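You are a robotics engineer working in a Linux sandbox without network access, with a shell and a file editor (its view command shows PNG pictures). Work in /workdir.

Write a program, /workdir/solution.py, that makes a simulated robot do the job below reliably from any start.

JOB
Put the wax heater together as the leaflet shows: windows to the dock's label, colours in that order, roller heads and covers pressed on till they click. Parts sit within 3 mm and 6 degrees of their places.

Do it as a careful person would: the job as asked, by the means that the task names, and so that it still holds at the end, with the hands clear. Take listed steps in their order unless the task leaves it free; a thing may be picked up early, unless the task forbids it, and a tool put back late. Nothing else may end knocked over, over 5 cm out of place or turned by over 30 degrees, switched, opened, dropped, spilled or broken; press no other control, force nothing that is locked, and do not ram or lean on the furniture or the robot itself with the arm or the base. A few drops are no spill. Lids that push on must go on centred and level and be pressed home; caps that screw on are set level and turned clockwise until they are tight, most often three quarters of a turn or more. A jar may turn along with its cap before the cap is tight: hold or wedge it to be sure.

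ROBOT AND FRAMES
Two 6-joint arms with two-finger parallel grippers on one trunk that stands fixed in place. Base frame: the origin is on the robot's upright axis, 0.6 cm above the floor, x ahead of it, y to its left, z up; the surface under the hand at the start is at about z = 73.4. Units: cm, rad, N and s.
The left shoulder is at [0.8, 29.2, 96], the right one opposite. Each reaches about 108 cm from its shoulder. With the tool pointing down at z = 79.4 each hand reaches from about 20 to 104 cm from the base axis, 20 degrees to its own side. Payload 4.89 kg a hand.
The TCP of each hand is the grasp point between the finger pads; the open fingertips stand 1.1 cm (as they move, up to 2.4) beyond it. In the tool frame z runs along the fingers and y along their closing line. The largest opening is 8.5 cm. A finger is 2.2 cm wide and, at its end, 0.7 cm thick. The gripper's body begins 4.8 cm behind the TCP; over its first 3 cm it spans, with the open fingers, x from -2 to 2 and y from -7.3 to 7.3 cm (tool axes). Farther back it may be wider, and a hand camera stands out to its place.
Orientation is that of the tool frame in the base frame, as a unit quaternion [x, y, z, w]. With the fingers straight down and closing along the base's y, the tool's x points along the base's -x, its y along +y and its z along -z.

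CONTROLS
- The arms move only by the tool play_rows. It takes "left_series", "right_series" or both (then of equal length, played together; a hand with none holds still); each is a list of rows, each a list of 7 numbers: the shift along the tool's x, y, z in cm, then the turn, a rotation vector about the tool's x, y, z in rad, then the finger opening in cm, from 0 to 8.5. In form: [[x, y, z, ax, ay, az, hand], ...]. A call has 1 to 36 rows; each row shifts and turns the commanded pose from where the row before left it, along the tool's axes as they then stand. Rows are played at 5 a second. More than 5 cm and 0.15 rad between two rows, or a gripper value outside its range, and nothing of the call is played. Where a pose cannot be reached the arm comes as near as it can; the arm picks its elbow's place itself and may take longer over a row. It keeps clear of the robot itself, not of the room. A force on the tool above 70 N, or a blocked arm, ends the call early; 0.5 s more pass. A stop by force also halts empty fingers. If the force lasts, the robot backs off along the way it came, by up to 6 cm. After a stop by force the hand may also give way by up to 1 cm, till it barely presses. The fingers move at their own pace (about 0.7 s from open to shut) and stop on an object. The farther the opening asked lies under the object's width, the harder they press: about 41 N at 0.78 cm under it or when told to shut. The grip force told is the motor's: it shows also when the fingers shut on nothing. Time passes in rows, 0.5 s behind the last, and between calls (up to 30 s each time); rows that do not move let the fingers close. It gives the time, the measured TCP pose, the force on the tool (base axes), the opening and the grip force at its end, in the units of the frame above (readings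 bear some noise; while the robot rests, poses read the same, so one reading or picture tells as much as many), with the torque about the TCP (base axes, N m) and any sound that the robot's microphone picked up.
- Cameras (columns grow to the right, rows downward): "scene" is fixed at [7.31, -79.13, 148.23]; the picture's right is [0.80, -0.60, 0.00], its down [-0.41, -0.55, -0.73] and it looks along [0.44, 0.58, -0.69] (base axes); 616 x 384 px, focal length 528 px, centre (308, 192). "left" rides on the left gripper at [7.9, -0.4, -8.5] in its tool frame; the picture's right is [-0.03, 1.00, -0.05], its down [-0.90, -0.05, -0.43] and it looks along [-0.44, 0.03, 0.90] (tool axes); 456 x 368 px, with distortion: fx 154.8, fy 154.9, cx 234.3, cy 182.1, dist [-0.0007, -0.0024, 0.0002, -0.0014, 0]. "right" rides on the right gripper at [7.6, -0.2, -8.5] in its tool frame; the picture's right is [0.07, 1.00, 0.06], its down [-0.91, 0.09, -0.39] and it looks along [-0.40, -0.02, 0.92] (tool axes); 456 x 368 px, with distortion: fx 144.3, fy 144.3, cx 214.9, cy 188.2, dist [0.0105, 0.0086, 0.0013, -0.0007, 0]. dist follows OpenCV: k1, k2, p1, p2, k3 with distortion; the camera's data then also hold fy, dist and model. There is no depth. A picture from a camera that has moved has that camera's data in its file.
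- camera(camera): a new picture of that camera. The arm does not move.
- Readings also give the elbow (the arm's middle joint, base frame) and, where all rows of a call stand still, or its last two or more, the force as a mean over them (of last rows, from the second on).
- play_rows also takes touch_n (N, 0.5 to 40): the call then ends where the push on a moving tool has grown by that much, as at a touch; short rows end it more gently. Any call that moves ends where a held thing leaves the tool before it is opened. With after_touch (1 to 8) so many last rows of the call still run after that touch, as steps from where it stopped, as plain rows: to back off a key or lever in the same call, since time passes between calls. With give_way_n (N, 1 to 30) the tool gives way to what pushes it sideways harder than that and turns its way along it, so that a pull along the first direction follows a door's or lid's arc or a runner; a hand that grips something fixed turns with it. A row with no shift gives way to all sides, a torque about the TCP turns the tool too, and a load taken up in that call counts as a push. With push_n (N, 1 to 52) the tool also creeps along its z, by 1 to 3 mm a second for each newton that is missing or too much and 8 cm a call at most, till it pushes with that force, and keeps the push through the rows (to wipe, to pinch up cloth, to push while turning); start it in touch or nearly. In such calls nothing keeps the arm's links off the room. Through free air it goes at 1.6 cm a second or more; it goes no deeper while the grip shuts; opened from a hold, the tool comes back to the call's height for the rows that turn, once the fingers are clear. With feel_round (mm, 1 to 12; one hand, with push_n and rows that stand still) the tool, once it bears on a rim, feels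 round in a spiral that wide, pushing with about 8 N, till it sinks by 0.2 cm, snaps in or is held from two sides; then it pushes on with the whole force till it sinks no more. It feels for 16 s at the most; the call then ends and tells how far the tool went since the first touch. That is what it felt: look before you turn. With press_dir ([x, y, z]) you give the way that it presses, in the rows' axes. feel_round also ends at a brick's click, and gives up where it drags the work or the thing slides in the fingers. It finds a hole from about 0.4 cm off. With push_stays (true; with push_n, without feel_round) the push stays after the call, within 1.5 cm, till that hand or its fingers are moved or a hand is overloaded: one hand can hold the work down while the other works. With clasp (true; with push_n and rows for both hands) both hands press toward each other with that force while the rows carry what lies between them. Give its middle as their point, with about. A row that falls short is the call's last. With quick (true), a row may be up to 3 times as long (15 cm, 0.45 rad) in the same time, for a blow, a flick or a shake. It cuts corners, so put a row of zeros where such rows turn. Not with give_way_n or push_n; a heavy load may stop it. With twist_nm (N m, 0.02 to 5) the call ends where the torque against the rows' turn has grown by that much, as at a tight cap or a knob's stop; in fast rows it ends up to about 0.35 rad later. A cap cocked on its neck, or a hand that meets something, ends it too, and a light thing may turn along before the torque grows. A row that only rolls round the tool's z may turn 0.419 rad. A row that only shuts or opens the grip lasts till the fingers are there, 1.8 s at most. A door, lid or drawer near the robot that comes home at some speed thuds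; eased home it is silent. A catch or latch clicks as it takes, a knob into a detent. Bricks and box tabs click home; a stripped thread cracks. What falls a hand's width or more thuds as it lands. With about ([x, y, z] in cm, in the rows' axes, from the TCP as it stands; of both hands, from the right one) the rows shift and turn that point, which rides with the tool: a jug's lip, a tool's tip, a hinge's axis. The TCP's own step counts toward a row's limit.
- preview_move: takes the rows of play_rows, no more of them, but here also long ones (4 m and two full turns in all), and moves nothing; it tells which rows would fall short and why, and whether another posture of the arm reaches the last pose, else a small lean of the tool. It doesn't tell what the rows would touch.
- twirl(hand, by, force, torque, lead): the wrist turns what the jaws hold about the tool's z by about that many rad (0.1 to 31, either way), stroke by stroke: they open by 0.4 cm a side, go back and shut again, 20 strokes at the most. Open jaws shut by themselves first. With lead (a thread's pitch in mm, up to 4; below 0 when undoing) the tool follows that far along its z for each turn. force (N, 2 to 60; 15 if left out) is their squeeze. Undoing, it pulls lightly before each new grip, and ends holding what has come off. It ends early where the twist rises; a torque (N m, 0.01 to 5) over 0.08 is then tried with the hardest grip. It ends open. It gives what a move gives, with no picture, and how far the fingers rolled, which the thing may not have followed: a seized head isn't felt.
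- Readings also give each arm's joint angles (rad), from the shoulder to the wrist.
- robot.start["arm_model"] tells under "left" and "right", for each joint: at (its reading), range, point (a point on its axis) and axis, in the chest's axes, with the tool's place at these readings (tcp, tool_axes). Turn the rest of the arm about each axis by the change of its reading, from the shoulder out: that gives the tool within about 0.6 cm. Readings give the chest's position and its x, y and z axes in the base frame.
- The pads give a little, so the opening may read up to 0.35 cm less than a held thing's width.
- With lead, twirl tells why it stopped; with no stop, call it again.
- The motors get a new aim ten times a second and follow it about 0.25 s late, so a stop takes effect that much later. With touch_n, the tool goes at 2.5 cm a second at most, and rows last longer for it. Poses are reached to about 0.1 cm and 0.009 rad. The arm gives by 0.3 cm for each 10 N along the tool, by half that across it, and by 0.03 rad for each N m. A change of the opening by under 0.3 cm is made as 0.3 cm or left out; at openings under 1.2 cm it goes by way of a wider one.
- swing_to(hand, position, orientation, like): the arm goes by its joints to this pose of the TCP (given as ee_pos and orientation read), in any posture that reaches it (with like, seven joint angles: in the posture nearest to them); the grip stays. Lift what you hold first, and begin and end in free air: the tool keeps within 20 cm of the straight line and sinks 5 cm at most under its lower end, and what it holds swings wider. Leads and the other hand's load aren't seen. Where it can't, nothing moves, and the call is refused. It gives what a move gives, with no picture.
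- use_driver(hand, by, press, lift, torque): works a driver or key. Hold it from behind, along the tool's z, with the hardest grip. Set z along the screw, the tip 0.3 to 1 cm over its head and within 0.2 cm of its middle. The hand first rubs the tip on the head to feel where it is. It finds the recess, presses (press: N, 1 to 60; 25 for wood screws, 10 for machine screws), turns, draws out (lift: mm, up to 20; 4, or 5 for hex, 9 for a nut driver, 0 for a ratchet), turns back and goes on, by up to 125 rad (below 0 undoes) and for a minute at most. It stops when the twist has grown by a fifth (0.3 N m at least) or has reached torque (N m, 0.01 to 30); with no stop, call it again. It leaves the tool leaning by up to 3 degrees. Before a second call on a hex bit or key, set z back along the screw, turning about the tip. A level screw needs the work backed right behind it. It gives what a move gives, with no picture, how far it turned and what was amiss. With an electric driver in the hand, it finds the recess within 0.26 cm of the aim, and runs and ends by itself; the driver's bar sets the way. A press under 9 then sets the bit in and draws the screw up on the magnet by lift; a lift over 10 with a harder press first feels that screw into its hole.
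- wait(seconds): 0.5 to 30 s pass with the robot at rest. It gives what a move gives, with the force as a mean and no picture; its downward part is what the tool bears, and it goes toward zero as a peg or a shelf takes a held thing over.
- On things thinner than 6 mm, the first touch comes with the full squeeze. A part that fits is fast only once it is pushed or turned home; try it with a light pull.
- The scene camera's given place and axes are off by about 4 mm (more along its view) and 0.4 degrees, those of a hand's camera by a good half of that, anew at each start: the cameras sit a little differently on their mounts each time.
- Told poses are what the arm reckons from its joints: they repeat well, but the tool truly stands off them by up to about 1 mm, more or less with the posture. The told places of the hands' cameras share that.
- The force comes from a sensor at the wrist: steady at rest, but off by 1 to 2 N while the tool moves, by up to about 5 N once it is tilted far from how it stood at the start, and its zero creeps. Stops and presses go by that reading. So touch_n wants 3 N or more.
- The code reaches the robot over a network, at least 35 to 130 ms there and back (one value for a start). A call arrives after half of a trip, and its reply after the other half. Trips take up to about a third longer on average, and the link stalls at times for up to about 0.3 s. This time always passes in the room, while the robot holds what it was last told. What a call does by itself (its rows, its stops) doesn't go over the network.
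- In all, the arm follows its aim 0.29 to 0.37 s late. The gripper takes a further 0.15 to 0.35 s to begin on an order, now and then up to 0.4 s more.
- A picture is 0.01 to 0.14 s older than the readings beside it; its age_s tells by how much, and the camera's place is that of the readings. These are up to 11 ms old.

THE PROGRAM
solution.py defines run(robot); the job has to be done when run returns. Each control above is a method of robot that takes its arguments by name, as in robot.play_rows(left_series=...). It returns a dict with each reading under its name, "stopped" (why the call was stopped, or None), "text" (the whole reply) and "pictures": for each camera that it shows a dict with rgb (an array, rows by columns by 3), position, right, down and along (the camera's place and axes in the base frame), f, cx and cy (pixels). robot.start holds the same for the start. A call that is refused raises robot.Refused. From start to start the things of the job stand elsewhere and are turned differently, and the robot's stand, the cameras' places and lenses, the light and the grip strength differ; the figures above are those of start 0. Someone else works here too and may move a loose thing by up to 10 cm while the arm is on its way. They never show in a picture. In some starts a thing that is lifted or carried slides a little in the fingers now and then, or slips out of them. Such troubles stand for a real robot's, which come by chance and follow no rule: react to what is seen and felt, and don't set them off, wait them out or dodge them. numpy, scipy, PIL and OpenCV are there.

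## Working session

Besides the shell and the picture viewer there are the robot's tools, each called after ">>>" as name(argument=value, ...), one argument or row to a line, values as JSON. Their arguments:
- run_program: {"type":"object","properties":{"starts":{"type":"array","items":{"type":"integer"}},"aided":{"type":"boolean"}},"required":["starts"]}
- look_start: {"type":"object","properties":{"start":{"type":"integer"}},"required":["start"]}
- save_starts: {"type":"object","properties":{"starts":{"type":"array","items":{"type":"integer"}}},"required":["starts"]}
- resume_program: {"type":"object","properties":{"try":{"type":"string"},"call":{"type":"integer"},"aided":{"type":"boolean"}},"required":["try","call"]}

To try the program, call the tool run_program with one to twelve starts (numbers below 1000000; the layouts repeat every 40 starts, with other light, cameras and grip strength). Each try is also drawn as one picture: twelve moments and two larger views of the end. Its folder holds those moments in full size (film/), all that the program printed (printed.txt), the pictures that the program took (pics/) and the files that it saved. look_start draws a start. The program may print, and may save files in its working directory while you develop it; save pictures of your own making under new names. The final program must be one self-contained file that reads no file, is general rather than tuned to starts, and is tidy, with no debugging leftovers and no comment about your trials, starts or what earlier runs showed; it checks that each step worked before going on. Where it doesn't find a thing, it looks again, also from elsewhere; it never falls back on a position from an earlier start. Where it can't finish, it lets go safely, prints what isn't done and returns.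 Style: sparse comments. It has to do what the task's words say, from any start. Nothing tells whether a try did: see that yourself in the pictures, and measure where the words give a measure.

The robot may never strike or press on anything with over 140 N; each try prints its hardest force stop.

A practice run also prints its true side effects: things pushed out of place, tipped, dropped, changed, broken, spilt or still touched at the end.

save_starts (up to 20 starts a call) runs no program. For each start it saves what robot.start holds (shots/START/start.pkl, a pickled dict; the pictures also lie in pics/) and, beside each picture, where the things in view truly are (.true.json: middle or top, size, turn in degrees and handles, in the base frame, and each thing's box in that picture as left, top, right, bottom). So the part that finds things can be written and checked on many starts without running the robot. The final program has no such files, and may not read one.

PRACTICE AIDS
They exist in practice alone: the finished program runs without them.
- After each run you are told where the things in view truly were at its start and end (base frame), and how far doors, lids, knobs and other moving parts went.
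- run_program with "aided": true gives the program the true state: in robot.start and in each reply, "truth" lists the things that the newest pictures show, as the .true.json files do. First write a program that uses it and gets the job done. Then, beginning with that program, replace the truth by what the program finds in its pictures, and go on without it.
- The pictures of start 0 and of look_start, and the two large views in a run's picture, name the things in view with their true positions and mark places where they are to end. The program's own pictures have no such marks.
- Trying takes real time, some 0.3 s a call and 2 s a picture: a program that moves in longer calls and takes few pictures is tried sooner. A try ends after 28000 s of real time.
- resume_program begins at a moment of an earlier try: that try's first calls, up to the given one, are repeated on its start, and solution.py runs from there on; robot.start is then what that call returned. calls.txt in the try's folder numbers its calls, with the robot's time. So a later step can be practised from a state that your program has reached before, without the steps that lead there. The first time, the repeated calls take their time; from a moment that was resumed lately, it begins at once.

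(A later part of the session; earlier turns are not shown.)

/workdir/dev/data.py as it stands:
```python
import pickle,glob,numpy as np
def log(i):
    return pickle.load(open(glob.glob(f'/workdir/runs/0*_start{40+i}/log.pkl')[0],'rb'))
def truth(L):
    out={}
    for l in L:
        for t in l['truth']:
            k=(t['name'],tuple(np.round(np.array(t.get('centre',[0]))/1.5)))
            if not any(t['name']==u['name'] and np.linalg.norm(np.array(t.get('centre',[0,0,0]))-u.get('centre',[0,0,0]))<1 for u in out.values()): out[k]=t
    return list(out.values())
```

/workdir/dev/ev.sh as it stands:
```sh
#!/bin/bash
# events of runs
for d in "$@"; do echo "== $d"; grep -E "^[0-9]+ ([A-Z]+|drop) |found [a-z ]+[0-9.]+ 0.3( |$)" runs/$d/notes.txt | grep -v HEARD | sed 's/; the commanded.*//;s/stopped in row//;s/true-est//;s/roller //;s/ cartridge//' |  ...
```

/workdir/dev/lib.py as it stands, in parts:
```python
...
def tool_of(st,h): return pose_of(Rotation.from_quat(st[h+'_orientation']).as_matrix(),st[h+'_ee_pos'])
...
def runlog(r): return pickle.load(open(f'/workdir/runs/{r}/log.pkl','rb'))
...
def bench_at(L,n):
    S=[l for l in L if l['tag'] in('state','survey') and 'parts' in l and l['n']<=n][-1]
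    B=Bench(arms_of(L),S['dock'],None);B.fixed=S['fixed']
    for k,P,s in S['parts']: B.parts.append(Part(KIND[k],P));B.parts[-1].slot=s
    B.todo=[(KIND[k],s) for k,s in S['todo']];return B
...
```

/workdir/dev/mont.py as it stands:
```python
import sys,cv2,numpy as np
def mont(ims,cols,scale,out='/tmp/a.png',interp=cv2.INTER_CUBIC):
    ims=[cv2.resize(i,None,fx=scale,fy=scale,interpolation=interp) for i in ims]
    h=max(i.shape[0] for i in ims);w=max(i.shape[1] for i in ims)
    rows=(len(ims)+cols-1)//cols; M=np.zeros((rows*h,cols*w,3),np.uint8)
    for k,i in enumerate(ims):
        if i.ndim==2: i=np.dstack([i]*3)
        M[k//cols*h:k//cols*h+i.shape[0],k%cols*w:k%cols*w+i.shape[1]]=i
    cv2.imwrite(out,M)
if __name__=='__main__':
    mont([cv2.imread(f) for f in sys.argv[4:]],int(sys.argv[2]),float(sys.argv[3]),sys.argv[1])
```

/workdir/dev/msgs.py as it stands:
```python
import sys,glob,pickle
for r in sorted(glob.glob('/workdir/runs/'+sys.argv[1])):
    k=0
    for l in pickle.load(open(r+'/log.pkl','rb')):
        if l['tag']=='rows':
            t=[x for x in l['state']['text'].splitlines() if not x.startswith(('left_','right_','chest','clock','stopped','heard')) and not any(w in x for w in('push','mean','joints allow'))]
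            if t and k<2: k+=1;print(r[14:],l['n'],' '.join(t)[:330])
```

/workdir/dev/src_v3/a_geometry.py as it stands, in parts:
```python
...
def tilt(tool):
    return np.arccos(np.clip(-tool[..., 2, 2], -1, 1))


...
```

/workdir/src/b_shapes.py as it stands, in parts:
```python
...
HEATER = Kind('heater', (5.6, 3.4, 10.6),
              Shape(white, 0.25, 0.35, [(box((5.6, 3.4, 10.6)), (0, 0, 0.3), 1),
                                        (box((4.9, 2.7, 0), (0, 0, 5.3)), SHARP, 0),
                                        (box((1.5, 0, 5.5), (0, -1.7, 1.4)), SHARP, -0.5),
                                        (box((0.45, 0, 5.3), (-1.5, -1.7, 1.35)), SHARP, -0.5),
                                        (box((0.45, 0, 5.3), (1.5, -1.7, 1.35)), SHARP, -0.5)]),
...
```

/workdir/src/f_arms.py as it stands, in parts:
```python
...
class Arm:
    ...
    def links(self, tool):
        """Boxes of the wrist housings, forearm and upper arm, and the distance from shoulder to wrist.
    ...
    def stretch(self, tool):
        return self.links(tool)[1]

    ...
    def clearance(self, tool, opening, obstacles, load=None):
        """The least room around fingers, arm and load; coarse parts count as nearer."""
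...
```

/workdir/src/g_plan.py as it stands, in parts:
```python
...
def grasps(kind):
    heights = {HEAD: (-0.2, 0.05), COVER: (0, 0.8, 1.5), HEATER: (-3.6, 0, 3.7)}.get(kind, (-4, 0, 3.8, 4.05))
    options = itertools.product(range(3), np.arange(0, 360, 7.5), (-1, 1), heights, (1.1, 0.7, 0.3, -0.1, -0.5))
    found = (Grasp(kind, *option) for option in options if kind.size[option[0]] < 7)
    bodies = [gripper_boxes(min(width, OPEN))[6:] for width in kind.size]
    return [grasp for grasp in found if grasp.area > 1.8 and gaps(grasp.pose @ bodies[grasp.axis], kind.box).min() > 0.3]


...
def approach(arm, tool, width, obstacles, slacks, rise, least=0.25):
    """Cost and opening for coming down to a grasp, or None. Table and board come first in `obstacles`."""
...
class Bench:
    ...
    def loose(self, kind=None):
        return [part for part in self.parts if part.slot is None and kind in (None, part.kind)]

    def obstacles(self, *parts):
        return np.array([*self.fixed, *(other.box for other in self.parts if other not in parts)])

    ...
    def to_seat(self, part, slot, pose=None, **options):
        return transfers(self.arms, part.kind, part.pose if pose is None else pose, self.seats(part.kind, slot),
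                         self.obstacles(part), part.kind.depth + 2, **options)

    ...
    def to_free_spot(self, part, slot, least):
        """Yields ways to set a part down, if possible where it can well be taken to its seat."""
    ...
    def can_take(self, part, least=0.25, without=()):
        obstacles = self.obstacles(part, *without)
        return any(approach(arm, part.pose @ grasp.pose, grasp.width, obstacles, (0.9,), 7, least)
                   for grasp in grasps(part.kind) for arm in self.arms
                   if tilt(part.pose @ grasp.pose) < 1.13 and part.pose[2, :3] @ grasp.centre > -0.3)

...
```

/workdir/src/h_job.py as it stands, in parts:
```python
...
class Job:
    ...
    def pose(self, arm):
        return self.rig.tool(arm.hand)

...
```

```bash
cd /workdir; cat src/a_geometry.py src/c_views.py src/d_edges.py
```

```text
"""Assemble the roll-on wax heater: heaters, cartridges, roller heads, covers.

Units are cm and rad. Poses are 4x4 matrices in the base frame; a box is the
4x4 matrix that maps the cube [-1, 1]^3 onto it. A part's x is its width, y its
thickness and z points to its top. The dock's frame lies on the board under the
dock's middle, with x along the slots and the label on the -y side.
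"""
import collections
import functools
import itertools
import re

import cv2
import numpy as np
from numpy.linalg import inv, norm
from scipy.sparse.csgraph import dijkstra
from scipy.spatial.transform import Rotation

X, Y, Z = np.eye(3)
HANDS = ('left', 'right')
CUBE = np.array(list(itertools.product((-1.0, 1.0), repeat=3)))
PAIRS = np.triu_indices(6, 1)


# ---------------------------------------------------------------- geometry

def dot(a, b):
    return np.einsum('...i,...i', a, b)


def unit(v):
    return v / np.sqrt(dot(v, v) + 1e-18)[..., None]


def cross(a, b):
    return a[..., [1, 2, 0]] * b[..., [2, 0, 1]] - a[..., [2, 0, 1]] * b[..., [1, 2, 0]]


def pose_of(axes, origin):
    pose = np.eye(4)
    pose[:3, :3], pose[:3, 3] = axes, origin
    return pose


def frames(x, y, z, origin):
    """Poses or boxes from arrays of their columns."""
    result = np.zeros(origin.shape[:-1] + (4, 4))
    for k, column in enumerate((x, y, z, origin)):
        result[..., :3, k] = column
    result[..., 3, 3] = 1
    return result


def slid(pose, way, distances):
    """The pose at each of these distances along a way."""
    return frames(*pose[:3, :3].T, place(pose) + np.outer(distances, way))


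def shift(x=0.0, y=0.0, z=0.0):
    return pose_of(np.eye(3), (x, y, z))


def turn(vector):
    return pose_of(cv2.Rodrigues(np.array(vector, float))[0], 0)


def spin(axis, degrees):
    return turn(axis * np.radians(degrees))


def turn_vector(pose):
    return Rotation.from_matrix(pose[:3, :3]).as_rotvec()


def turn_between(a, b):
    return unit(cross(a, b)) * np.arctan2(norm(cross(a, b)), a @ b)


def place(pose):
    return pose[..., :3, 3]


def tilt(tool):
    return np.arccos(np.clip(-tool[..., 2, 2], -1, 1))


def apply(pose, points):
    return points @ pose[:3, :3].T + pose[:3, 3]


def nudged(pose, twist):
    """The pose shifted by twist[:3] and turned about its origin by twist[3:]."""
    return pose_of(turn(twist[3:])[:3, :3] @ pose[:3, :3], place(pose) + twist[:3])


def box(size, centre=(0, 0, 0)):
    return pose_of(np.diag(size) / 2, centre)


def span(xs, ys, zs):
    ends = np.array([xs, ys, zs], float)
    return box(np.ptp(ends, axis=1), ends.mean(1))


def rod(start, end, side, radius):
    run = (end - start) / 2
    return frames(run + radius * unit(run), radius * side, radius * unit(cross(run, side)), start + run)


def grown(boxes, margin):
    boxes = np.array(boxes, float)
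    boxes[..., :3, :3] *= 1 + margin / norm(boxes[..., :3, :3], axis=-2, keepdims=True)
    return boxes


def gaps(first, second):
    """Clearance of every pair of boxes, negative where they overlap (a lower bound)."""
    a, b = np.array(first, ndmin=3)[..., :, None, :3, :], np.array(second, ndmin=3)[..., None, :, :3, :]
    apart = a[..., 3] - b[..., 3]
    beyond = abs(apart) - abs(a[..., :3]).sum(-1) - abs(b[..., :3]).sum(-1)
    result = np.maximum(np.maximum(beyond[..., 0], beyond[..., 1]), beyond[..., 2])
    near = np.nonzero(result < 3.5)
    edges = np.concatenate([solid[near] for solid in np.broadcast_arrays(a[..., :3], b[..., :3])], 2)
    rows = edges.transpose(0, 2, 1)
    axes = unit(cross(rows[:, PAIRS[0]], rows[:, PAIRS[1]]) + 1e-6 * Z)
    result[near] = (abs(dot(axes, apart[near][:, None])) - abs(axes @ edges).sum(2)).max(1)
    return result


def hidden(eye, points, boxes):
    """Which points have one of the boxes between them and the eye."""
    result = np.zeros(points.shape[:-1], bool)
    for solid in boxes:
        back = inv(solid)
        start = apply(back, eye)
        ray = apply(back, points) - start + 1e-9
        one, two = (-1 - start) / ray, (1 - start) / ray
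        enter, leave = np.minimum(one, two).max(-1), np.maximum(one, two).min(-1)
        result |= (enter < leave) & (enter < 1) & (leave > 0)
    return result


def fingertip(opening):
    """How far the fingertips stand beyond the TCP."""
    return np.sqrt(5.75 ** 2 - (opening / 2 - 0.57) ** 2) - 3.3


def gripper_boxes(opening):
    """Pads, their backs, finger joints, links, body and collar in the tool frame."""
    half, tip = opening / 2, fingertip(opening)
    swing = 0.58 - np.arcsin((half - 0.55) / 5.75)
    knuckle = np.array([0, 3.06 + 3.17 * np.cos(swing), 3.17 * np.sin(swing) - 8.35])
    joint = np.array([0, half + 2.57, tip - 5.1])
    link = pose_of(np.column_stack([2 * X, 2.2 * Y, (joint - knuckle) / 2]),
                   (joint + knuckle) / 2 - 1.4 * Y)
    finger = [span((-1.1, 1.1), (half, half + 0.8), (tip - 3.75, tip)),
              span((-0.8, 0.8), (half, half + 1.3), (tip - 4.5, tip - 1.0)),
              span((-1.9, 1.9), (half, half + 3.1), (tip - 5.8, tip - 3.9)), link]
    mirror = np.diag([1, -1, 1, 1])
    return np.array([side @ piece for piece in finger for side in (np.eye(4), mirror)]
                    + [span((-2, 2), (-6.8, 6.8), (-9.5, -5.8)),
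                       span((-2, 2), (-3, 3), (-7, -4.8)),
                       span((-3.9, 3.9), (-4.3, 4.3), (-30, -7.3))]
                    + [span((-x, x), (-y, y), (-16, -8.3)) for x, y in ((5.3, 2.6), (2.6, 5.3), (4.2, 4.2))])


# ---------------------------------------------------------------- pictures

def sample(image, pixels):
    """The image at an array of pixel positions."""
    flat = pixels.reshape(-1, 2).astype(np.float32)
    padded = np.resize(flat, (len(flat) // 512 + 1, 512, 2))
    values = cv2.remap(image, padded, None, cv2.INTER_LINEAR, borderMode=cv2.BORDER_REPLICATE)
    return values.reshape(-1, *image.shape[2:])[:len(flat)].reshape(pixels.shape[:-1] + image.shape[2:])


def grid(xs, ys, z, step):
    x, y = np.meshgrid(np.arange(*xs, step), np.arange(*ys, step))
    return np.dstack([x, y, np.full_like(x, z)]).astype(np.float32)


class Camera:
    """A hand camera: its lens, the error of its mount and how it renders board and mat."""
    FIELD = 2.4

    def __init__(self, picture):
        self.focal = np.array([picture['f'], picture.get('fy', picture['f'])])
        self.centre = np.array([picture['cx'], picture['cy']]) - 0.5
        self.dist = np.array(picture.get('dist', np.zeros(5)), float)
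        self.mount = np.zeros(6)
        self.board = self.mat = None

    def project(self, points):
        depth = np.maximum(points[..., 2], 0.1)
        x, y = np.clip(points[..., 0] / depth, -4, 4), np.clip(points[..., 1] / depth, -4, 4)
        k1, k2, p1, p2, k3 = self.dist
        r = np.minimum(x * x + y * y, self.FIELD)
        radial = 1 + r * (k1 + r * (k2 + r * k3))
        bent = [x * radial + 2 * p1 * x * y + p2 * (r + 2 * x * x),
                y * radial + 2 * p2 * x * y + p1 * (r + 2 * y * y)]
        return np.stack(bent, -1) * self.focal + self.centre

    def clear_of(self, boxes, shape):
        """Mask of the pixels that look past boxes given in the camera's frame."""
        pixels = grid((1.5, shape[1]), (1.5, shape[0]), 0, 4)[..., :2]
        flat = ((pixels - self.centre) / self.focal).reshape(-1, 1, 2)
        rays = cv2.undistortPoints(flat, np.eye(3), self.dist).reshape(pixels.shape)
        far = 200 * np.dstack([rays, np.ones(rays.shape[:2])])
        clear = ~hidden(np.zeros(3), far, boxes) & (dot(rays, rays) < self.FIELD)
        mask = cv2.resize(clear.astype(np.float32), shape[::-1])
        return np.pad(mask[3:-3, 3:-3] > 0.5, 3).astype(np.uint8)


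class View:
    def __init__(self, camera, picture, tool, opening):
        self.camera, self.tool, self.raw = camera, tool, np.asarray(picture['rgb'], np.uint8)
        axes = np.column_stack([picture[key] for key in ('right', 'down', 'along')])
        self.told = pose_of(axes, picture['position'])
        gripper = inv(self.pose) @ tool @ grown(gripper_boxes(opening), 0.2)
        self.clear = camera.clear_of(gripper, self.raw.shape[:2])
        self.maps = {}

    @property
    def pose(self):
        return self.told @ nudged(np.eye(4), self.camera.mount)

    @property
    def eye(self):
        return apply(self.told, self.camera.mount[:3])

    @property
    def rgb(self):
        return cv2.GaussianBlur(self.raw.astype(np.float32), (0, 0), 0.6) + 1

    def project(self, points):
        return self.camera.project(apply(inv(self.pose), points))

    def sees(self, points, boxes=()):
        return (sample(self.clear, self.project(points)) > 0) & ~hidden(self.eye, points, boxes)

    def map(self, feature):
        if feature not in self.maps:
            self.maps[feature] = feature(self).astype(np.float32)
        return self.maps[feature]

    def values(self, image, points, boxes=()):
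        """The image where these points appear; NaN where they are out of sight."""
        pixels = self.project(points)
        values = sample(image, pixels)
        values[(sample(self.clear, pixels) == 0) | hidden(self.eye, points, boxes)] = np.nan
        return values


# ---------------------------------------------------------------- fitting shapes to edges

def edge_matches(shape, pose, view, boxes, reach):
    """Look for the shape's edges within `reach` cm of where the pose puts them.

    Gives, for each piece of edge in sight: its point, the pixels it moves across
    itself for each cm, how far off it was found, how clearly, and its weight.
    """
    point, along, across, weight = shape.edges(apply(inv(pose), view.eye), pose[2, :3])
    seen = view.sees(apply(pose, point), boxes)
    point, along, across = apply(pose, point[seen]), along[seen] @ pose[:3, :3].T, across[seen] @ pose[:3, :3].T
    line = view.project(point[:, None] + np.linspace(-0.4, 0.4, 7)[:, None] * along[:, None])
    slope = (view.project(point[:, None] + 0.01 * np.eye(3)) - line[:, 3:4]) / 0.01
    run = line[:, -1] - line[:, 0]
    normal = unit(run[:, ::-1] * (1, -1))
    normal *= np.sign(dot(dot(slope, normal[:, None]), across))[:, None]
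    slope = dot(slope, normal[:, None])
    width = np.clip(reach * norm(slope, axis=1), 1.0, 12)
    most = np.ceil(width.max(initial=1)) + 2
    steps = np.arange(-most, most + 0.1, 0.5)
    strip = line[:, None] + steps[:, None, None] * normal[:, None, None]
    profile = sample(view.map(shape.feature), strip).mean(2)
    rise = (profile[:, 4:] - profile[:, :-4]) / shape.contrast
    rise = np.maximum(rise, 0) if rise.ndim == 2 else norm(rise, axis=2)
    left, peak, right = rise[:, :-2], rise[:, 1:-1], rise[:, 2:]
    offset = steps[3:-3] + np.clip(0.25 * (right - left) / (2 * peak - left - right + 1e-6), -0.5, 0.5)
    strength = np.tanh(peak) * (peak >= left) * (peak > right)
    best = np.arange(len(point)), (strength * np.exp(-(offset / width[:, None]) ** 2)).argmax(1)
    return point, slope, offset[best], strength[best], weight[seen] * np.minimum(norm(run, axis=1) / 6, 1)


def solve(rows, offsets, weights, spread, prior, scale):
    """Robust least squares with a Gaussian prior of this spread around `prior`."""
    step = np.zeros(len(spread))
    stiff = 0.25 / np.square(spread)
    for _ in range(4):
        weight = weights / (1 + ((offsets - rows @ step) / scale) ** 2) ** 2
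        step = np.linalg.solve((rows.T * weight) @ rows + np.diag(stiff),
                               rows.T @ (weight * offsets) + stiff * prior)
    return step


def twist_rows(points, slopes, centre):
    return np.hstack([slopes, cross(points - centre, slopes)])


def calibrate(dock, views):
    """Fit the dock's pose and the mounts of the cameras together; gives the pose."""
    cameras = list(dict.fromkeys(view.camera for view in views))
    spread = [2, 2, 2, 1e-5, 1e-5, 0.1] + [0.07, 0.07, 0.15, 0.002, 0.002, 0.002] * len(cameras)
    for reach in (1.0, 1.0, 0.6, 0.4, 0.25, 0.2, 0.15):
        found = []
        for view in views:
            points, slopes, offsets, strength, weight = edge_matches(DOCK, dock, view, (), reach)
            rows = np.zeros((len(points), len(spread)))
            rows[:, :6] = twist_rows(points, slopes, place(dock))
            at = 6 + 6 * cameras.index(view.camera)
            rows[:, at:at + 6] = -twist_rows(points, slopes, view.eye) @ np.kron(np.eye(2), view.told[:3, :3])
            found.append((rows, offsets, strength * weight))
        prior = np.concatenate([np.zeros(6)] + [-camera.mount for camera in cameras])
        step = solve(*map(np.concatenate, zip(*found)), spread, prior, 6 * reach)
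        dock = nudged(dock, step[:6])
        for camera, change in zip(cameras, step[6:].reshape(-1, 6)):
            camera.mount += change
    return dock


def matches(shape, pose, views, boxes, reach):
    found = [edge_matches(shape, pose, view, boxes, reach) for view in views]
    return [np.concatenate(column) for column in zip(*found)]


def refine(shape, pose, views, boxes, freedom, reaches):
    """Move the pose onto the edges; the rows of `freedom` are the twists it may make."""
    moved = np.zeros(len(freedom))
    for reach in reaches:
        points, slopes, offsets, strength, weight = matches(shape, pose, views, boxes, reach)
        rows = twist_rows(points, slopes, place(pose)) @ freedom.T
        scale = np.maximum(reach * norm(slopes, axis=1), 0.8)
        step = solve(rows, offsets, strength * weight, np.ones(len(freedom)), -moved, scale)
        moved += step
        pose = nudged(pose, step @ freedom)
    return pose


def support(shape, pose, views, boxes):
    """What share of the shape's edges the pictures show, and how many more than by chance."""
    _, slopes, offsets, strength, weight = matches(shape, pose, views, boxes, 0.2)
    slack = 0.5 + 0.08 * norm(slopes, axis=1)
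    shown = (strength * weight * np.exp(-(offsets / slack) ** 2)).sum()
    return shown / (weight.sum() + 3), shown - 0.25 * weight.sum()
```

```bash
cd /workdir; grep -E "PRESSED" runs/0*/notes.txt | sed 's/runs.//;s/.notes.txt//' | cut -c1-120; dev/ev.sh 021_start20; python3 dev/msgs.py '021_*' | cut -c1-260 | head; awk '$1>=100' runs/021_start20/notes.txt | grep -v -E "found (roller|cover|[a-z]+ cartridge)" | cut -c1-150 | head -40
```

```text
016_start15:172 PRESSED heater -1.22 False
016_start2:180 PRESSED green cartridge -0.1 False
016_start3:264 PRESSED yellow cartridge -0.08 False
017_start1:315 PRESSED yellow cartridge -0.37 False
017_start1:437 PRESSED yellow cartridge -3.19 False
017_start1:525 PRESSED green cartridge -3.43 False
017_start1:678 PRESSED green cartridge -3.47 False
017_start26:496 PRESSED green cartridge -0.08 False
020_start32:531 PRESSED cover -0.72 False
021_start12:397 PRESSED roller head -0.41 False
021_start12:702 PRESSED roller head 0.14 False
== 021_start20
57 MOVE head early
128 TROUBLE there is no room to take the heater
166 TROUBLE the arm fell short
177 TROUBLE the arm fell short
191 TROUBLE there is no room to take the heater
218 found heater 0.41 0.3 0.41 |  [ 5.29 21.83 -2.47] yaw -1.0 tilt 90/0
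244 found heater 0.81 0.3 0.48 |  [ 0.04 -0.03  0.03] yaw -89.0 tilt 90/90
257 TROUBLE there is no room to take the heater
284 found heater 0.88 0.3 0.37 |  [0.27 0.03 0.03] yaw 83.2 tilt 90/91
309 found heater 0.87 0.3 0.39 |  [ 0.02 -0.02  0.03] yaw 88.8 tilt 90/90
319 TROUBLE the arm fell short
331 TROUBLE the arm fell short
342 TROUBLE the arm fell short
021_start12 691 the right forearm leant on something, up to 4 N
021_start12 692 the right forearm leant on something, up to 83 N hardest press of base, trunk or arm so far: 82 N stops so far: 1
021_start20 122 left hand out of reach, approached as far as the arm can: row 16 (row 16: the arm would meet the robot's body; short by 0.4 cm and 0.017 rad)
021_start20 163 left hand out of reach, approached as far as the arm can: row 16 (row 16: the arm would meet the robot's body; short by 0.3 cm and 0.017 rad)
100 inspect heater 4 0.86 2.16 | true-est [ 0.01 -0.05  0.03] yaw -0.2 tilt 0/0
102 hover heater 0.8 left y 0 0 5.7 | true-est [ 0.01 -0.05  0.03] yaw -0.2 tilt 0/0
106 carried heater 3.39 0.82 0.3 | true-est [-0.   -0.02 -0.03] yaw 0.1 tilt 1/0
108   over [-0.01 -0.01  4.44] [-0.4, 0.4, -1.0] False 
109   mouth [0.01 0.04 1.78] [0.0, -0.3, -0.1] False 
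110   lower [ 0.01 -0.04 -0.02] [1.1, -0.8, 0.1] False 
111   press [-0.01 -0.   -0.03] [-1.9, 5.2, 25.0] False 
115 released heater | true-est [-0.02 -0.01 -0.02] yaw -0.2 tilt 0/0
115 state 10
121 inspect heater 3 0.83 0.55 | true-est [ 0.05 -0.03  0.03] yaw 59.0 tilt 90/90
128 inspect heater 6 0.84 0.55 | true-est [ 0.04 -0.03  0.03] yaw 59.1 tilt 90/90
128 TROUBLE there is no room to take the heater
155 survey 10 12
155 found heater 0.9 | true-est [ 0.02 -0.04  0.03] yaw 59.3 tilt 90/90
155 state 10
162 inspect heater 3 0.82 0.96 | true-est [ 0.05 -0.03  0.03] yaw 59.0 tilt 90/90
166 TROUBLE the arm fell short
168 state 10
174 inspect heater 3 0.82 1.03 | true-est [ 0.04 -0.05  0.03] yaw 59.0 tilt 90/90
177 TROUBLE the arm fell short
179 state 10
185 inspect heater 3 0.82 0.75 | true-est [ 0.05 -0.03  0.03] yaw 59.0 tilt 90/90
191 inspect heater 6 0.84 0.78 | true-est [ 0.04 -0.02  0.03] yaw 59.1 tilt 90/90
191 TROUBLE there is no room to take the heater
218 survey 10 12
218 found heater 0.41 0.3 0.41 | true-est [ 5.29 21.83 -2.47] yaw -1.0 tilt 90/0
244 survey 10 24
244 found heater 0.81 0.3 0.48 | true-est [ 0.04 -0.03  0.03] yaw -89.0 tilt 90/90
244 state 10
251 inspect heater 3 0.83 0.64 | true-est [ 0.03 -0.03  0.03] yaw 65.9 tilt 90/90
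257 inspect heater 6 0.85 0.64 | true-est [ 0.03 -0.02  0.03] yaw 65.9 tilt 90/90
257 TROUBLE there is no room to take the heater
284 survey 10 12
284 found heater 0.88 0.3 0.37 | true-est [0.27 0.03 0.03] yaw 83.2 tilt 90/91
309 survey 10 24
309 found heater 0.87 0.3 0.39 | true-est [ 0.02 -0.02  0.03] yaw 88.8 tilt 90/90
309 state 10
315 inspect heater 3 0.83 0.63 | true-est [ 0.05 -0.02  0.03] yaw 88.6 tilt 90/90
319 TROUBLE the arm fell short
321 state 10
```

View /workdir/runs/021_start20/film.png

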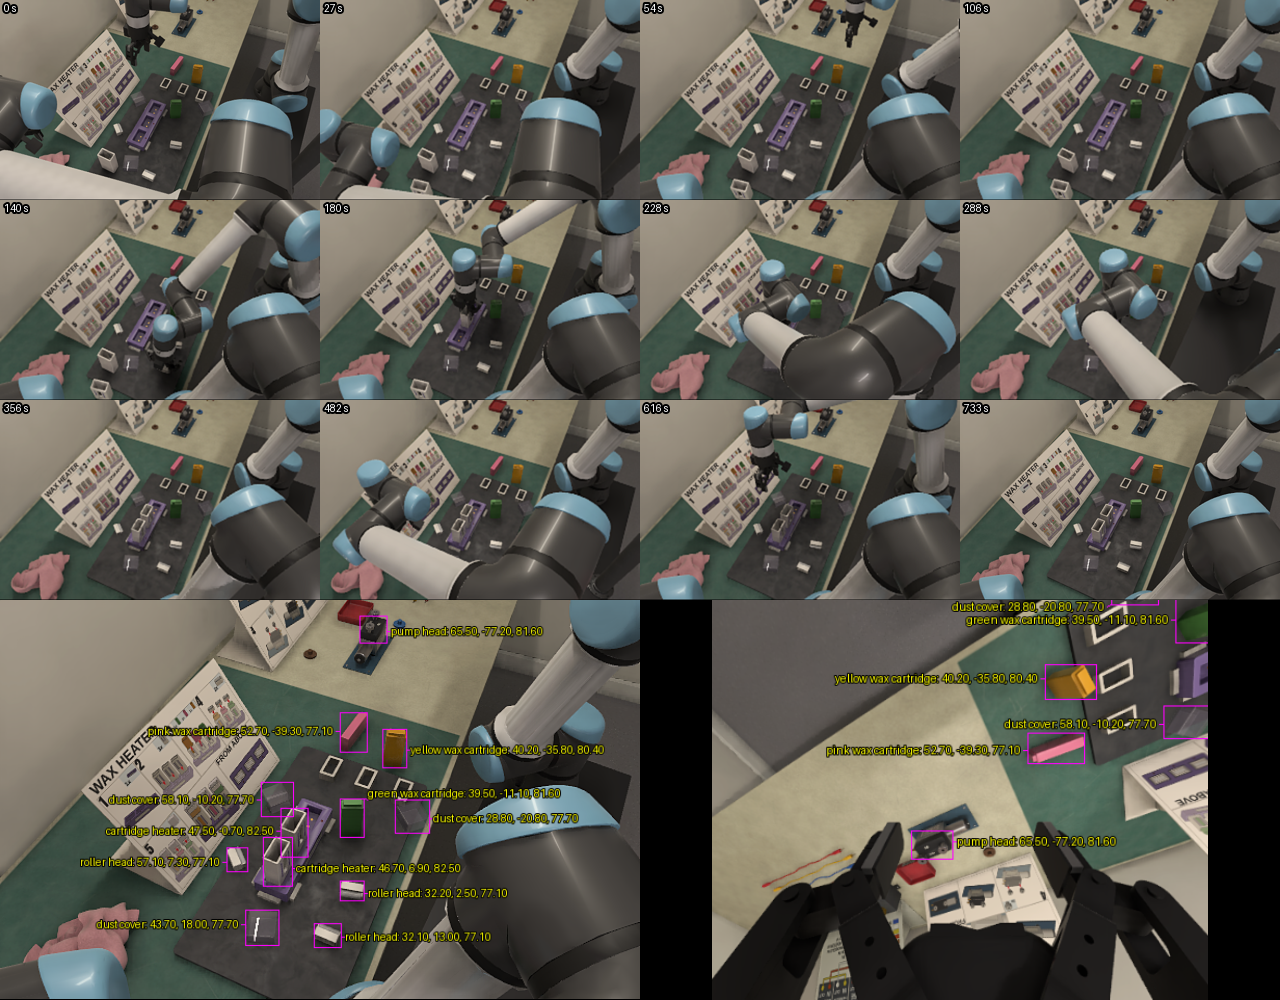

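```bash
cd /workdir; cat dev/where.py dev/trace.py; python3 dev/where.py 021_start20 "cartridge heater" | head -20; python3 dev/trace.py 021_start20 162 168 1 | cut -c1-420;  python3 dev/trace.py 021_start12 688 693 1 | cut -c1-420
```

```text
# python3 dev/where.py run name [a b]: true poses of a kind of thing in the dock frame, when they change
import sys
sys.path.insert(0,'/workdir/dev')
from lib import *
L=runlog(sys.argv[1]);dock=[l for l in L if l['tag']=='dock'][0]['dock'];yaw=np.degrees(np.arctan2(dock[1,0],dock[0,0]))
a,b=map(int,sys.argv[3:5]) if len(sys.argv)>3 else (0,9999)
seen=[]
for l in L:
    if l['tag']=='pic' and a<=l['n']<=b:
        for t in l['truth']:
            if sys.argv[2] in t['name'] and 'centre' in t:
                v=np.r_[apply(inv(dock),np.array(t['centre'])),(t['yaw']-yaw+180)%360-180,t.get('tilt',0)]
                if all(norm(v[:3]-u[:3])>.3 for u in seen): seen.append(v);print(l['n'],t['name'][:12],v.round(1))
import sys,pickle
sys.path.insert(0,'/workdir/dev')
from lib import *
run_,a,b=sys.argv[1],int(sys.argv[2]),int(sys.argv[3])
L=pickle.load(open(f'/workdir/runs/{run_}/log.pkl','rb'))
D=[l for l in L if l['tag']=='dock']
dock=D[0]['dock'] if D else np.eye(4)
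for l in L:
    if l['tag']=='rows' and a<=l['n']<=b:
        h='left' if 'left_series' in l['args'] else 'right';s=l['state'];T=inv(dock)@tool_of(s,h)
        o={k:(np.round(v,2) if isinstance(v,list) else v) for k,v in l['args'].items() if 'series' not in k}
        print(l['n'],h[0],len(l['args'][h+'_series']),o,'p',place(T),'z',T[:3,2].round(3).tolist(),'y',T[:3,1].round(3).tolist(),'F',dock[:3,:3].T@s[h+'_ft_force'],'M',dock[:3,:3].T@s[h+'_wrist_torque'],s[h+'_opening'],round(s['clock'],1),(s['stopped'] or '')[:150])
        if len(sys.argv)>4: print('    ',[x for x in s['text'].splitlines() if not x.startswith(('left_','right_','chest','clock'))])
1 cartridge he [-22.9   5.3   5.3  88.8   0. ]
1 cartridge he [-33.1   1.8   4.1 -80.2   0. ]
12 cartridge he [-38.3 -17.9   1.6  -1.2  90. ]
82 cartridge he [ 0.1 -0.  10.8 -0.2  0. ]
91 cartridge he [ 0.   0.1  6.5 -0.2  0. ]
106 cartridge he [-7.6 -0.1 10.9 -0.2  1. ]
115 cartridge he [-7.6 -0.   6.5 -0.2  0. ]
163 l 20 {} p [-56.74 -19.7   18.51] z [0.756, 0.069, -0.651] y [0.325, -0.903, 0.281] F [-1.01  1.   -0.5 ] M [-0.03 -0.1  -0.17] 8.5 335.7 
     ["left hand out of reach, approached as far as the arm can: row 16 (row 16: the arm would meet the robot's body; short by 0.3 cm and 0.017 rad)", "left joints allow a turn about the tool's z of: [1.92, 0.0]"]
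164 l 4 {} p [-56.5  -19.57  14.61] z [0.762, 0.062, -0.645] y [0.313, -0.907, 0.282] F [-1.06  1.6  -1.1 ] M [-0.05 -0.16 -0.24] 8.5 337.2 
     ["left joints allow a turn about the tool's z of: [1.745, -0.175]"]
166 l 29 {} p [-56.48 -19.57  16.61] z [0.764, 0.067, -0.642] y [0.314, -0.907, 0.279] F [-0.61  1.06 -1.3 ] M [-0.01 -0.15 -0.2 ] 8.5 338.4 
     ["left hand out of reach, approached as far as the arm can: row 2 (row 2: the arm would meet the robot's body; short by 0.9 cm and 0.0 rad)", "left joints allow a turn about the tool's z of: [1.745, 0.0]"]
167 l 8 {} p [-56.48 -19.57  16.61] z [0.764, 0.067, -0.642] y [0.314, -0.907, 0.279] F [-0.63  0.76 -1.6 ] M [ 0.02 -0.18 -0.16] 8.5 340.7 
     ["left joints allow a turn about the tool's z of: [1.745, 0.0]"]
168 l 4 {} p [-56.73 -18.8   19.49] z [0.764, 0.067, -0.642] y [0.314, -0.907, 0.279] F [-1.14  1.81 -1.5 ] M [-0.09 -0.21 -0.27] 8.5 342.2 
     ["left joints allow a turn about the tool's z of: [3.491, -2.443]"]
688 r 13 {'touch_n': 4} p [ 7.62 -1.21 17.07] z [-0.005, 0.982, -0.186] y [-1.0, -0.007, -0.006] F [-0.76  2.39  3.5 ] M [-0.12 -0.05 -0.13] 4.68 1492.1 
     ["right joints allow a turn about the tool's z of: [2.793, -3.142]"]
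689 r 5 {'push_n': 20, 'press_dir': array([0.98, 0.01, 0.19])} p [ 7.63 -1.24 16.77] z [-0.006, 0.984, -0.176] y [-1.0, -0.006, 0.002] F [-1.17  2.33 17.1 ] M [ 0.1  -0.05 -0.21] 4.68 1493.8 
     ["right joints allow a turn about the tool's z of: [2.793, -3.142]"]
690 r 5 {'push_n': 32, 'press_dir': array([ 0.98, -0.  ,  0.18])} p [ 7.58 -1.25 16.66] z [-0.005, 0.987, -0.158] y [-1.0, -0.004, 0.005] F [-0.03  2.72 31.3 ] M [ 0.4  -0.14 -0.22] 4.68 1495.6 
     ["right joints allow a turn about the tool's z of: [2.793, -3.142]"]
691 r 5 {'push_n': 44, 'press_dir': array([ 0.99, -0.01,  0.16])} p [ 7.63 -1.24 16.55] z [-0.005, 0.989, -0.145] y [-1.0, -0.004, 0.008] F [-1.15  2.53 42.  ] M [ 0.71 -0.19 -0.26] 4.68 1497.3 
     ["right joints allow a turn about the tool's z of: [2.793, -3.142]", 'the right forearm leant on something, up to 4 N']
692 r 5 {'push_n': 52, 'press_dir': array([ 0.99, -0.01,  0.15])} p [ 7.62 -1.14 17.77] z [-0.005, 0.99, -0.142] y [-1.0, -0.004, 0.007] F [-0.88  2.2  -1.3 ] M [-0.02 -0.04 -0.13] 4.68 1499.5 stopped in row 5 (right hand): the arm was blocked (forearm on something outside); the commanded pose is now the measured one
     ["right joints allow a turn about the tool's z of: [2.793, -3.142]", 'the right forearm leant on something, up to 83 N', 'hardest press of base, trunk or arm so far: 82 N', 'stops so far: 1', 'stopped in row 5 (right hand): the arm was blocked (forearm on something outside); the commanded pose is now the measured one']
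693 r 1 {} p [ 7.63 -1.14 17.79] z [-0.005, 0.99, -0.142] y [-1.0, -0.004, 0.007] F [-0.96  2.41  0.3 ] M [-0.1  -0.02 -0.13] 6.08 1500.9 
     ["right joints allow a turn about the tool's z of: [2.793, -3.142]", 'hardest press of base, trunk or arm so far: 82 N', 'stops so far: 1']
```

```bash
cd /workdir; cat dev/mock.py; cat dev/t_take.py; ls runs | grep -E "start(20|60)$"; python3 dev/trace.py 021_start20 116 128 1 | cut -c1-330
```

```text
# kinematic mock: python3 dev/mock.py [layouts]
import os;os.environ['OPENBLAS_NUM_THREADS']='1'
src=open('/workdir/dev/t_plan.py').read();exec(src[:src.index('def one')])
OUT=[]
def note(tag,*a,**k): OUT.append((tag,*a))
def keep(j): pass
def restore(j): return False
def hazard(B,p):
    x,y,z=apply(inv(B.dock),p).T;return z/10+8*np.exp(np.minimum((.8*z+2-np.minimum(y+24.8,x+53))/4,1))
class MRig:
    def __init__(s,B):
        s.arms=B.arms;s.T={a.hand:a.park for a in s.arms};s.asked=dict.fromkeys(HANDS,OPEN);s.clicked=False;s.state={'left_ft_force':0,'right_ft_force':0,'stopped':None};s.rows=0;s.risk=[];s.w=0;s.legs=[]
    def tool(s,h): return s.T[h]
    def opening(s,h): return s.asked[h] or s.w
    def look(s,h): v=F();v.eye=apply(s.T[h],s.arms[HANDS.index(h)].eye);return v
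    def grip(s,h,o): s.asked[h]=o;return s.opening(h)
    def play(s,*a): pass
    def weigh(s,h): return 0
    def give_way(s,*a): pass
    def follow(s,arm,W):
        if s.job.held and arm is s.job.active: s.legs.append(len(W))
        for w in W:
            n=int(arm.length(s.T[arm.hand],w))+3;s.rows+=n
            if s.job.held and arm is s.job.active: s.risk+=list(hazard(s.job.bench,place(arm.tool(np.linspace(arm.stance(s.T[arm.hand]),arm.stance(w),n))@s.job.hold)))
            s.T[arm.hand]=w
    def probe(s,h,g,*a): s.T[h]=g;return False
    def press(s,h,f,z): s.clicked=True
support=lambda *a:(1,1)
fit_in_hand=lambda k,v,h,s:(h,1);ALWAYS=1
class F: share=1
def examine(k,P,*a): f=F();f.pose=P;return f,9
_route=route;ST=[0,0,0.]
def route(*a,**k):
    t=time.time();w=_route(*a,**k);ST[w is None]+=1;ST[2]+=time.time()-t;return w
class MJob(Job):
    def __init__(s,B):
        s.rig=MRig(B);s.rig.job=s;s.arms=B.arms;s.bench=B;s.active=s.held=s.hold=s.seen=None;s.todo=list(TASKS);s.phantoms=[];s.sweeps=0
    def survey(s,*a): OUT.append(('sweep',len(s.sweep())))
    def check_windows(s): pass
    def take(s,p,t): s.rig.w=t.grasp.width;return Job.take(s,p,t)
MISHAPS=1
def one(i):
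    OUT.clear();ST[:]=0,0,0;J=MJob(bench(i));t0=time.time();J.survey()
    try: J.work()
    except Trouble as t: OUT.append(('STOP',t))
    o=' '.join(f"{a[3][0]}{a[4]}{a[5]}/{a[6]}" if a[0]=='hover' else f'v{a[2]}' if a[0]=='inspect' else ' '.join(map(str,a)) for a in OUT if a[0].isupper() or (a[0]=='hover' and os.environ.get('V')) or (a[0]=='inspect' and a[2]<3) or (a[0]=='sweep' and a[1]<12))
    o+=' X '+' '.join(str(a[3]) if a[2]>1 else '--' for a in OUT if a[0]=='across')
    return f'{i}: left {len(J.todo)} rows {J.rig.rows} risk {np.mean(J.rig.risk):.1f}x{len(J.rig.risk)} legs {np.mean(J.rig.legs):.1f} routes {ST[0]}/{ST[1]} {ST[2]:.0f}s cpu {time.time()-t0:.0f}s {o}'
if __name__=='__main__':
    [grasps(k) for k in NAMES]
    print('\n'.join(pmap(one,[int(a) for a in sys.argv[1:]] or range(40))))
# where on the table can a dropped part be taken?
import sys
sys.path.insert(0,'/workdir/dev')
from lib import *
def one(a):
    r,name=a;L=runlog(r);d=[l for l in L if l['tag']=='dock'][0];D=d['dock'];B=Bench(arms_of(L),D,leaflet_box(D,views_at(L,3,d['n'])));k=KIND[name];del L
    for kk,s in TASKS:
        if kk.step<k.step or (kk.step==k.step and s!=2): B.parts.append(Part(kk,B.seats(kk,s)[0]));B.parts[-1].slot=s
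    rng=np.random.default_rng(1);rows=[]
    for y in range(22,-25,-3):
        row=''
        for x in range(-48,57,3):
            c=' '
            for _ in range(6):
                rest=spin(X,rng.choice([90,-90]));P=shift(x+rng.uniform(-1.5,1.5),y+rng.uniform(-1.5,1.5),0)@spin(Z,rng.uniform(0,360))@rest
                g={ground(*q[:2]) for q in apply(P@k.box,CUBE)};P[2,3]=ground(*P[:2,3])+k.size[1]/2;p=Part(k,D@P)
                if gaps(p.box,B.obstacles()).min()>-.05: c='.' if B.can_take(p) else 'o' if B.can_take(p,-.1) else '#';break
            row+=c
        rows.append(row)
    return [f'{r} {name}'.ljust(35)]+rows
R=pmap(one,[('017_start7','roller head'),('017_start1','cover'),('017_start4','roller head'),('017_start30','green cartridge')])
for l in zip(*R):print('|'.join(l))
009_start60
017_start20
021_start20
116 l 15 {} p [-40.03 -16.78  19.63] z [-0.35, -0.138, -0.926] y [-0.808, -0.456, 0.373] F [ 0.36 -0.43  0.8 ] M [ 0.06 -0.02 -0.  ] 8.5 241.0 
     ["left joints allow a turn about the tool's z of: [3.665, -2.443]"]
118 l 13 {} p [-35.59 -11.45  18.21] z [-0.25, -0.72, -0.648] y [0.181, -0.692, 0.699] F [-0.77 -0.73  1.6 ] M [ 0.21 -0.21  0.08] 8.5 244.4 
     ["left joints allow a turn about the tool's z of: [4.887, -1.222]"]
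120 l 15 {} p [-51.91 -12.99  13.38] z [0.332, -0.161, -0.929] y [0.759, -0.539, 0.365] F [-0.68  0.26  0.1 ] M [-0.01 -0.07 -0.02] 8.5 248.2 
     ["left joints allow a turn about the tool's z of: [4.538, -1.396]"]
122 l 20 {} p [-56.74 -19.74  18.48] z [0.75, 0.068, -0.658] y [0.327, -0.903, 0.28] F [-1.81  1.07 -1.1 ] M [-0.03 -0.24 -0.17] 8.5 252.2 
     ["left hand out of reach, approached as far as the arm can: row 16 (row 16: the arm would meet the robot's body; short by 0.4 cm and 0.017 rad)", "left joints allow a turn about the tool's z of: [1.92, 0.0]"]
123 l 4 {} p [-56.42 -19.62  14.67] z [0.766, 0.064, -0.639] y [0.31, -0.908, 0.281] F [-1.33  0.83 -1.1 ] M [ 0.01 -0.19 -0.15] 8.5 253.7 
     ["left joints allow a turn about the tool's z of: [1.745, 0.0]"]
125 l 27 {} p [-29.36 -11.81  16.59] z [-0.349, 0.154, -0.924] y [-0.618, -0.779, 0.103] F [ 0.1  -1.11  0.2 ] M [ 0.12 -0.01 -0.03] 8.5 259.9 
     ["left joints allow a turn about the tool's z of: [4.363, -1.571]"]
127 l 15 {} p [-44.3   -8.85  16.68] z [-0.15, -0.35, -0.925] y [0.776, -0.622, 0.11] F [0.31 0.07 1.5 ] M [ 0.05 -0.01  0.01] 8.5 263.7 
     ["left joints allow a turn about the tool's z of: [5.236, -0.698]"]
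```

```bash
cd /workdir; cat > /tmp/a.py <<'E'
import sys
sys.path.insert(0,'/workdir/dev')
from lib import *
L=runlog('021_start20');B=bench_at(L,120)
p=B.loose(HEATER)[0]
I=[l for l in L if l['tag']=='inspect' and l['n']>=115]
for l in I: print(l['n'],l['a'],(inv(B.dock)@l['pose'])[:3].T.round(1).tolist())
p.pose=I[1]['pose'];print(p.pose)
print(B.can_take(p),B.can_take(p,-.1),len(list(B.to_seat(p,2))),len(list(B.to_free_spot(p,2,.25))))
obs=B.obstacles(p)
for arm in B.arms:
  C=collections.Counter()
  for g in grasps(HEATER):
    T=p.pose@g.pose
    if tilt(T)<1.13 and p.pose[2,:3]@g.centre>-.3:
        r=arm.clearance(T,g.width,obs)
        C[(round(np.degrees(tilt(T))*np.sign(T[0,2])),np.isfinite(arm.stretch(T)).item(),(r>.28).item(),bool(approach(arm,T,g.width,obs,(.9,),7)))]+=1
  print(arm.hand,sorted(C.items()))
for n in (122,123,166):
  s=[l for l in L if l['n']==n and l['tag']=='rows'][0]['state'];print(s['left_joint angles'],s['left_elbow'],s['left_ee_pos']);T=tool_of(s,'left');print(B.arms[0].links(T)[0][:,:3,3],B.arms[0].stretch(T))
E
python3 /tmp/a.py; grep -E "hover heater|MOVE" runs/017_start20/notes.txt runs/009_start60/notes.txt | cut -c1-130; python3 dev/where.py 017_start20 "cartridge heater" | head -4;
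```

```text
121 ['heater', 3, np.float64(0.83), np.float64(0.55)] [[-0.0, 0.0, -1.0], [-0.0, -1.0, -0.0], [-1.0, 0.0, 0.0], [-38.3, -17.9, 1.6]]
128 ['heater', 6, np.float64(0.84), np.float64(0.55)] [[-0.0, 0.0, -1.0], [-0.0, -1.0, -0.0], [-1.0, 0.0, 0.0], [-38.3, -17.9, 1.6]]
162 ['heater', 3, np.float64(0.82), np.float64(0.96)] [[-0.0, 0.0, -1.0], [-0.0, -1.0, -0.0], [-1.0, 0.0, 0.0], [-38.3, -17.9, 1.6]]
174 ['heater', 3, np.float64(0.82), np.float64(1.03)] [[-0.0, 0.0, -1.0], [-0.0, -1.0, -0.0], [-1.0, 0.0, 0.0], [-38.3, -17.9, 1.6]]
185 ['heater', 3, np.float64(0.82), np.float64(0.75)] [[-0.0, 0.0, -1.0], [-0.0, -1.0, -0.0], [-1.0, 0.0, 0.0], [-38.3, -17.9, 1.6]]
191 ['heater', 6, np.float64(0.84), np.float64(0.78)] [[-0.0, 0.0, -1.0], [-0.0, -1.0, -0.0], [-1.0, 0.0, 0.0], [-38.3, -17.9, 1.6]]
251 ['heater', 3, np.float64(0.83), np.float64(0.64)] [[-0.0, 0.0, -1.0], [-0.0, -1.0, -0.0], [-1.0, 0.0, 0.0], [-38.3, -17.9, 1.6]]
257 ['heater', 6, np.float64(0.85), np.float64(0.64)] [[-0.0, 0.0, -1.0], [-0.0, -1.0, -0.0], [-1.0, 0.0, 0.0], [-38.3, -17.9, 1.6]]
315 ['heater', 3, np.float64(0.83), np.float64(0.63)] [[-0.0, 0.0, -1.0], [-0.0, -1.0, -0.0], [-1.0, 0.0, 0.0], [-38.3, -17.9, 1.6]]
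327 ['heater', 3, np.float64(0.83), np.float64(0.74)] [[-0.0, 0.0, -1.0], [-0.0, -1.0, -0.0], [-1.0, 0.0, 0.0], [-38.3, -17.9, 1.6]]
339 ['heater', 3, np.float64(0.83), np.float64(0.67)] [[-0.0, 0.0, -1.0], [-0.0, -1.0, -0.0], [-1.0, 0.0, 0.0], [-38.3, -17.9, 1.6]]
[[-0.   -1.   -0.08 26.06]
 [-0.   -0.08  1.   35.83]
 [-1.    0.   -0.   77.57]
 [ 0.    0.    0.    1.  ]]
False False 0 0
left [((-60, True, False, False), 10), ((-52, True, False, False), 10), ((-45, True, False, False), 10), ((-37, True, False, False), 14), ((-30, False, False, False), 6), ((-30, True, False, False), 16), ((-22, False, False, False), 16), ((-22, True, False, False), 10), ((-15, False, False, False), 30), ((-7, False, False, False), 30), ((0, False, False, False), 30), ((8, False, False, False), 30), ((15, False, False, False), 30), ((23, False, False, False), 26), ((30, False, False, False), 22), ((38, False, False, False), 14), ((45, False, False, False), 10), ((53, False, False, False), 5), ((53, True, False, False), 5), ((60, False, False, False), 5), ((60, True, False, False), 5)]
right [((-60, True, False, False), 10), ((-52, True, False, False), 10), ((-45, True, False, False), 10), ((-37, True, False, False), 14), ((-30, True, False, False), 22), ((-22, True, False, False), 26), ((-15, True, False, False), 30), ((-7, True, False, False), 30), ((0, True, False, False), 30), ((8, True, False, False), 30), ((15, False, False, False), 10), ((15, True, False, False), 20), ((23, False, False, False), 18), ((23, True, False, False), 8), ((30, False, False, False), 22), ((38, False, False, False), 14), ((45, False, False, False), 10), ((53, False, False, False), 10), ((60, False, False, False), 10)]
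[-1.574, -0.258, 0.0, 2.342, 1.239, 1.438, 0.497] [6.7, 31.2, 137.1] [22.57, 54.03, 94.45]
[[ 19.29  68.64 114.11]
 [ 12.6   65.29 117.85]
 [  5.97  48.18 127.46]
 [ 19.42  36.61 116.54]] 31.915871123789113
[-1.569, -0.173, 0.0, 2.405, 1.365, 1.435, 0.489] [6.71, 34.71, 137.89] [22.72, 53.73, 90.64]
[[ 19.48  68.83 109.93]
 [ 12.77  65.63 113.75]
 [  6.03  50.2  125.81]
 [ 19.39  38.34 116.94]] 29.56871946442656
[-1.567, -0.211, 0.0, 2.374, 1.295, 1.433, 0.49] [6.69, 33.1, 137.6] [22.77, 53.79, 92.58]
[[ 19.46  68.82 111.91]
 [ 12.75  65.6  115.72]
 [  6.02  49.33 126.63]
 [ 19.39  37.49 116.77]] 30.764916599839793
runs/017_start20/notes.txt:66 MOVE roller head early
runs/017_start20/notes.txt:87 hover heater 0.8 left y 0 0 5.7 | true-est [ 0.02 -0.06  0.08] yaw -0.2 tilt 0/0
runs/017_start20/notes.txt:138 hover heater 0.72 left x 15 15 2.4 | true-est [0.01 0.01 0.05] yaw 0.3 tilt 0/0
runs/017_start20/notes.txt:205 hover heater 0.84 right y 29 37 6.7 | true-est [-0.01 -0.   -0.02] yaw -0.6 tilt 66/66
1 cartridge he [-22.9   5.3   5.4  88.7   0. ]
1 cartridge he [-33.1   1.8   4.2 -80.3   0. ]
12 cartridge he [-38.3 -17.9   1.7  -1.3  90. ]
95 cartridge he [-16.1  -2.2   8.8  23.7   0. ]grep: runs/009_start60/notes.txt: No such file or directory
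```

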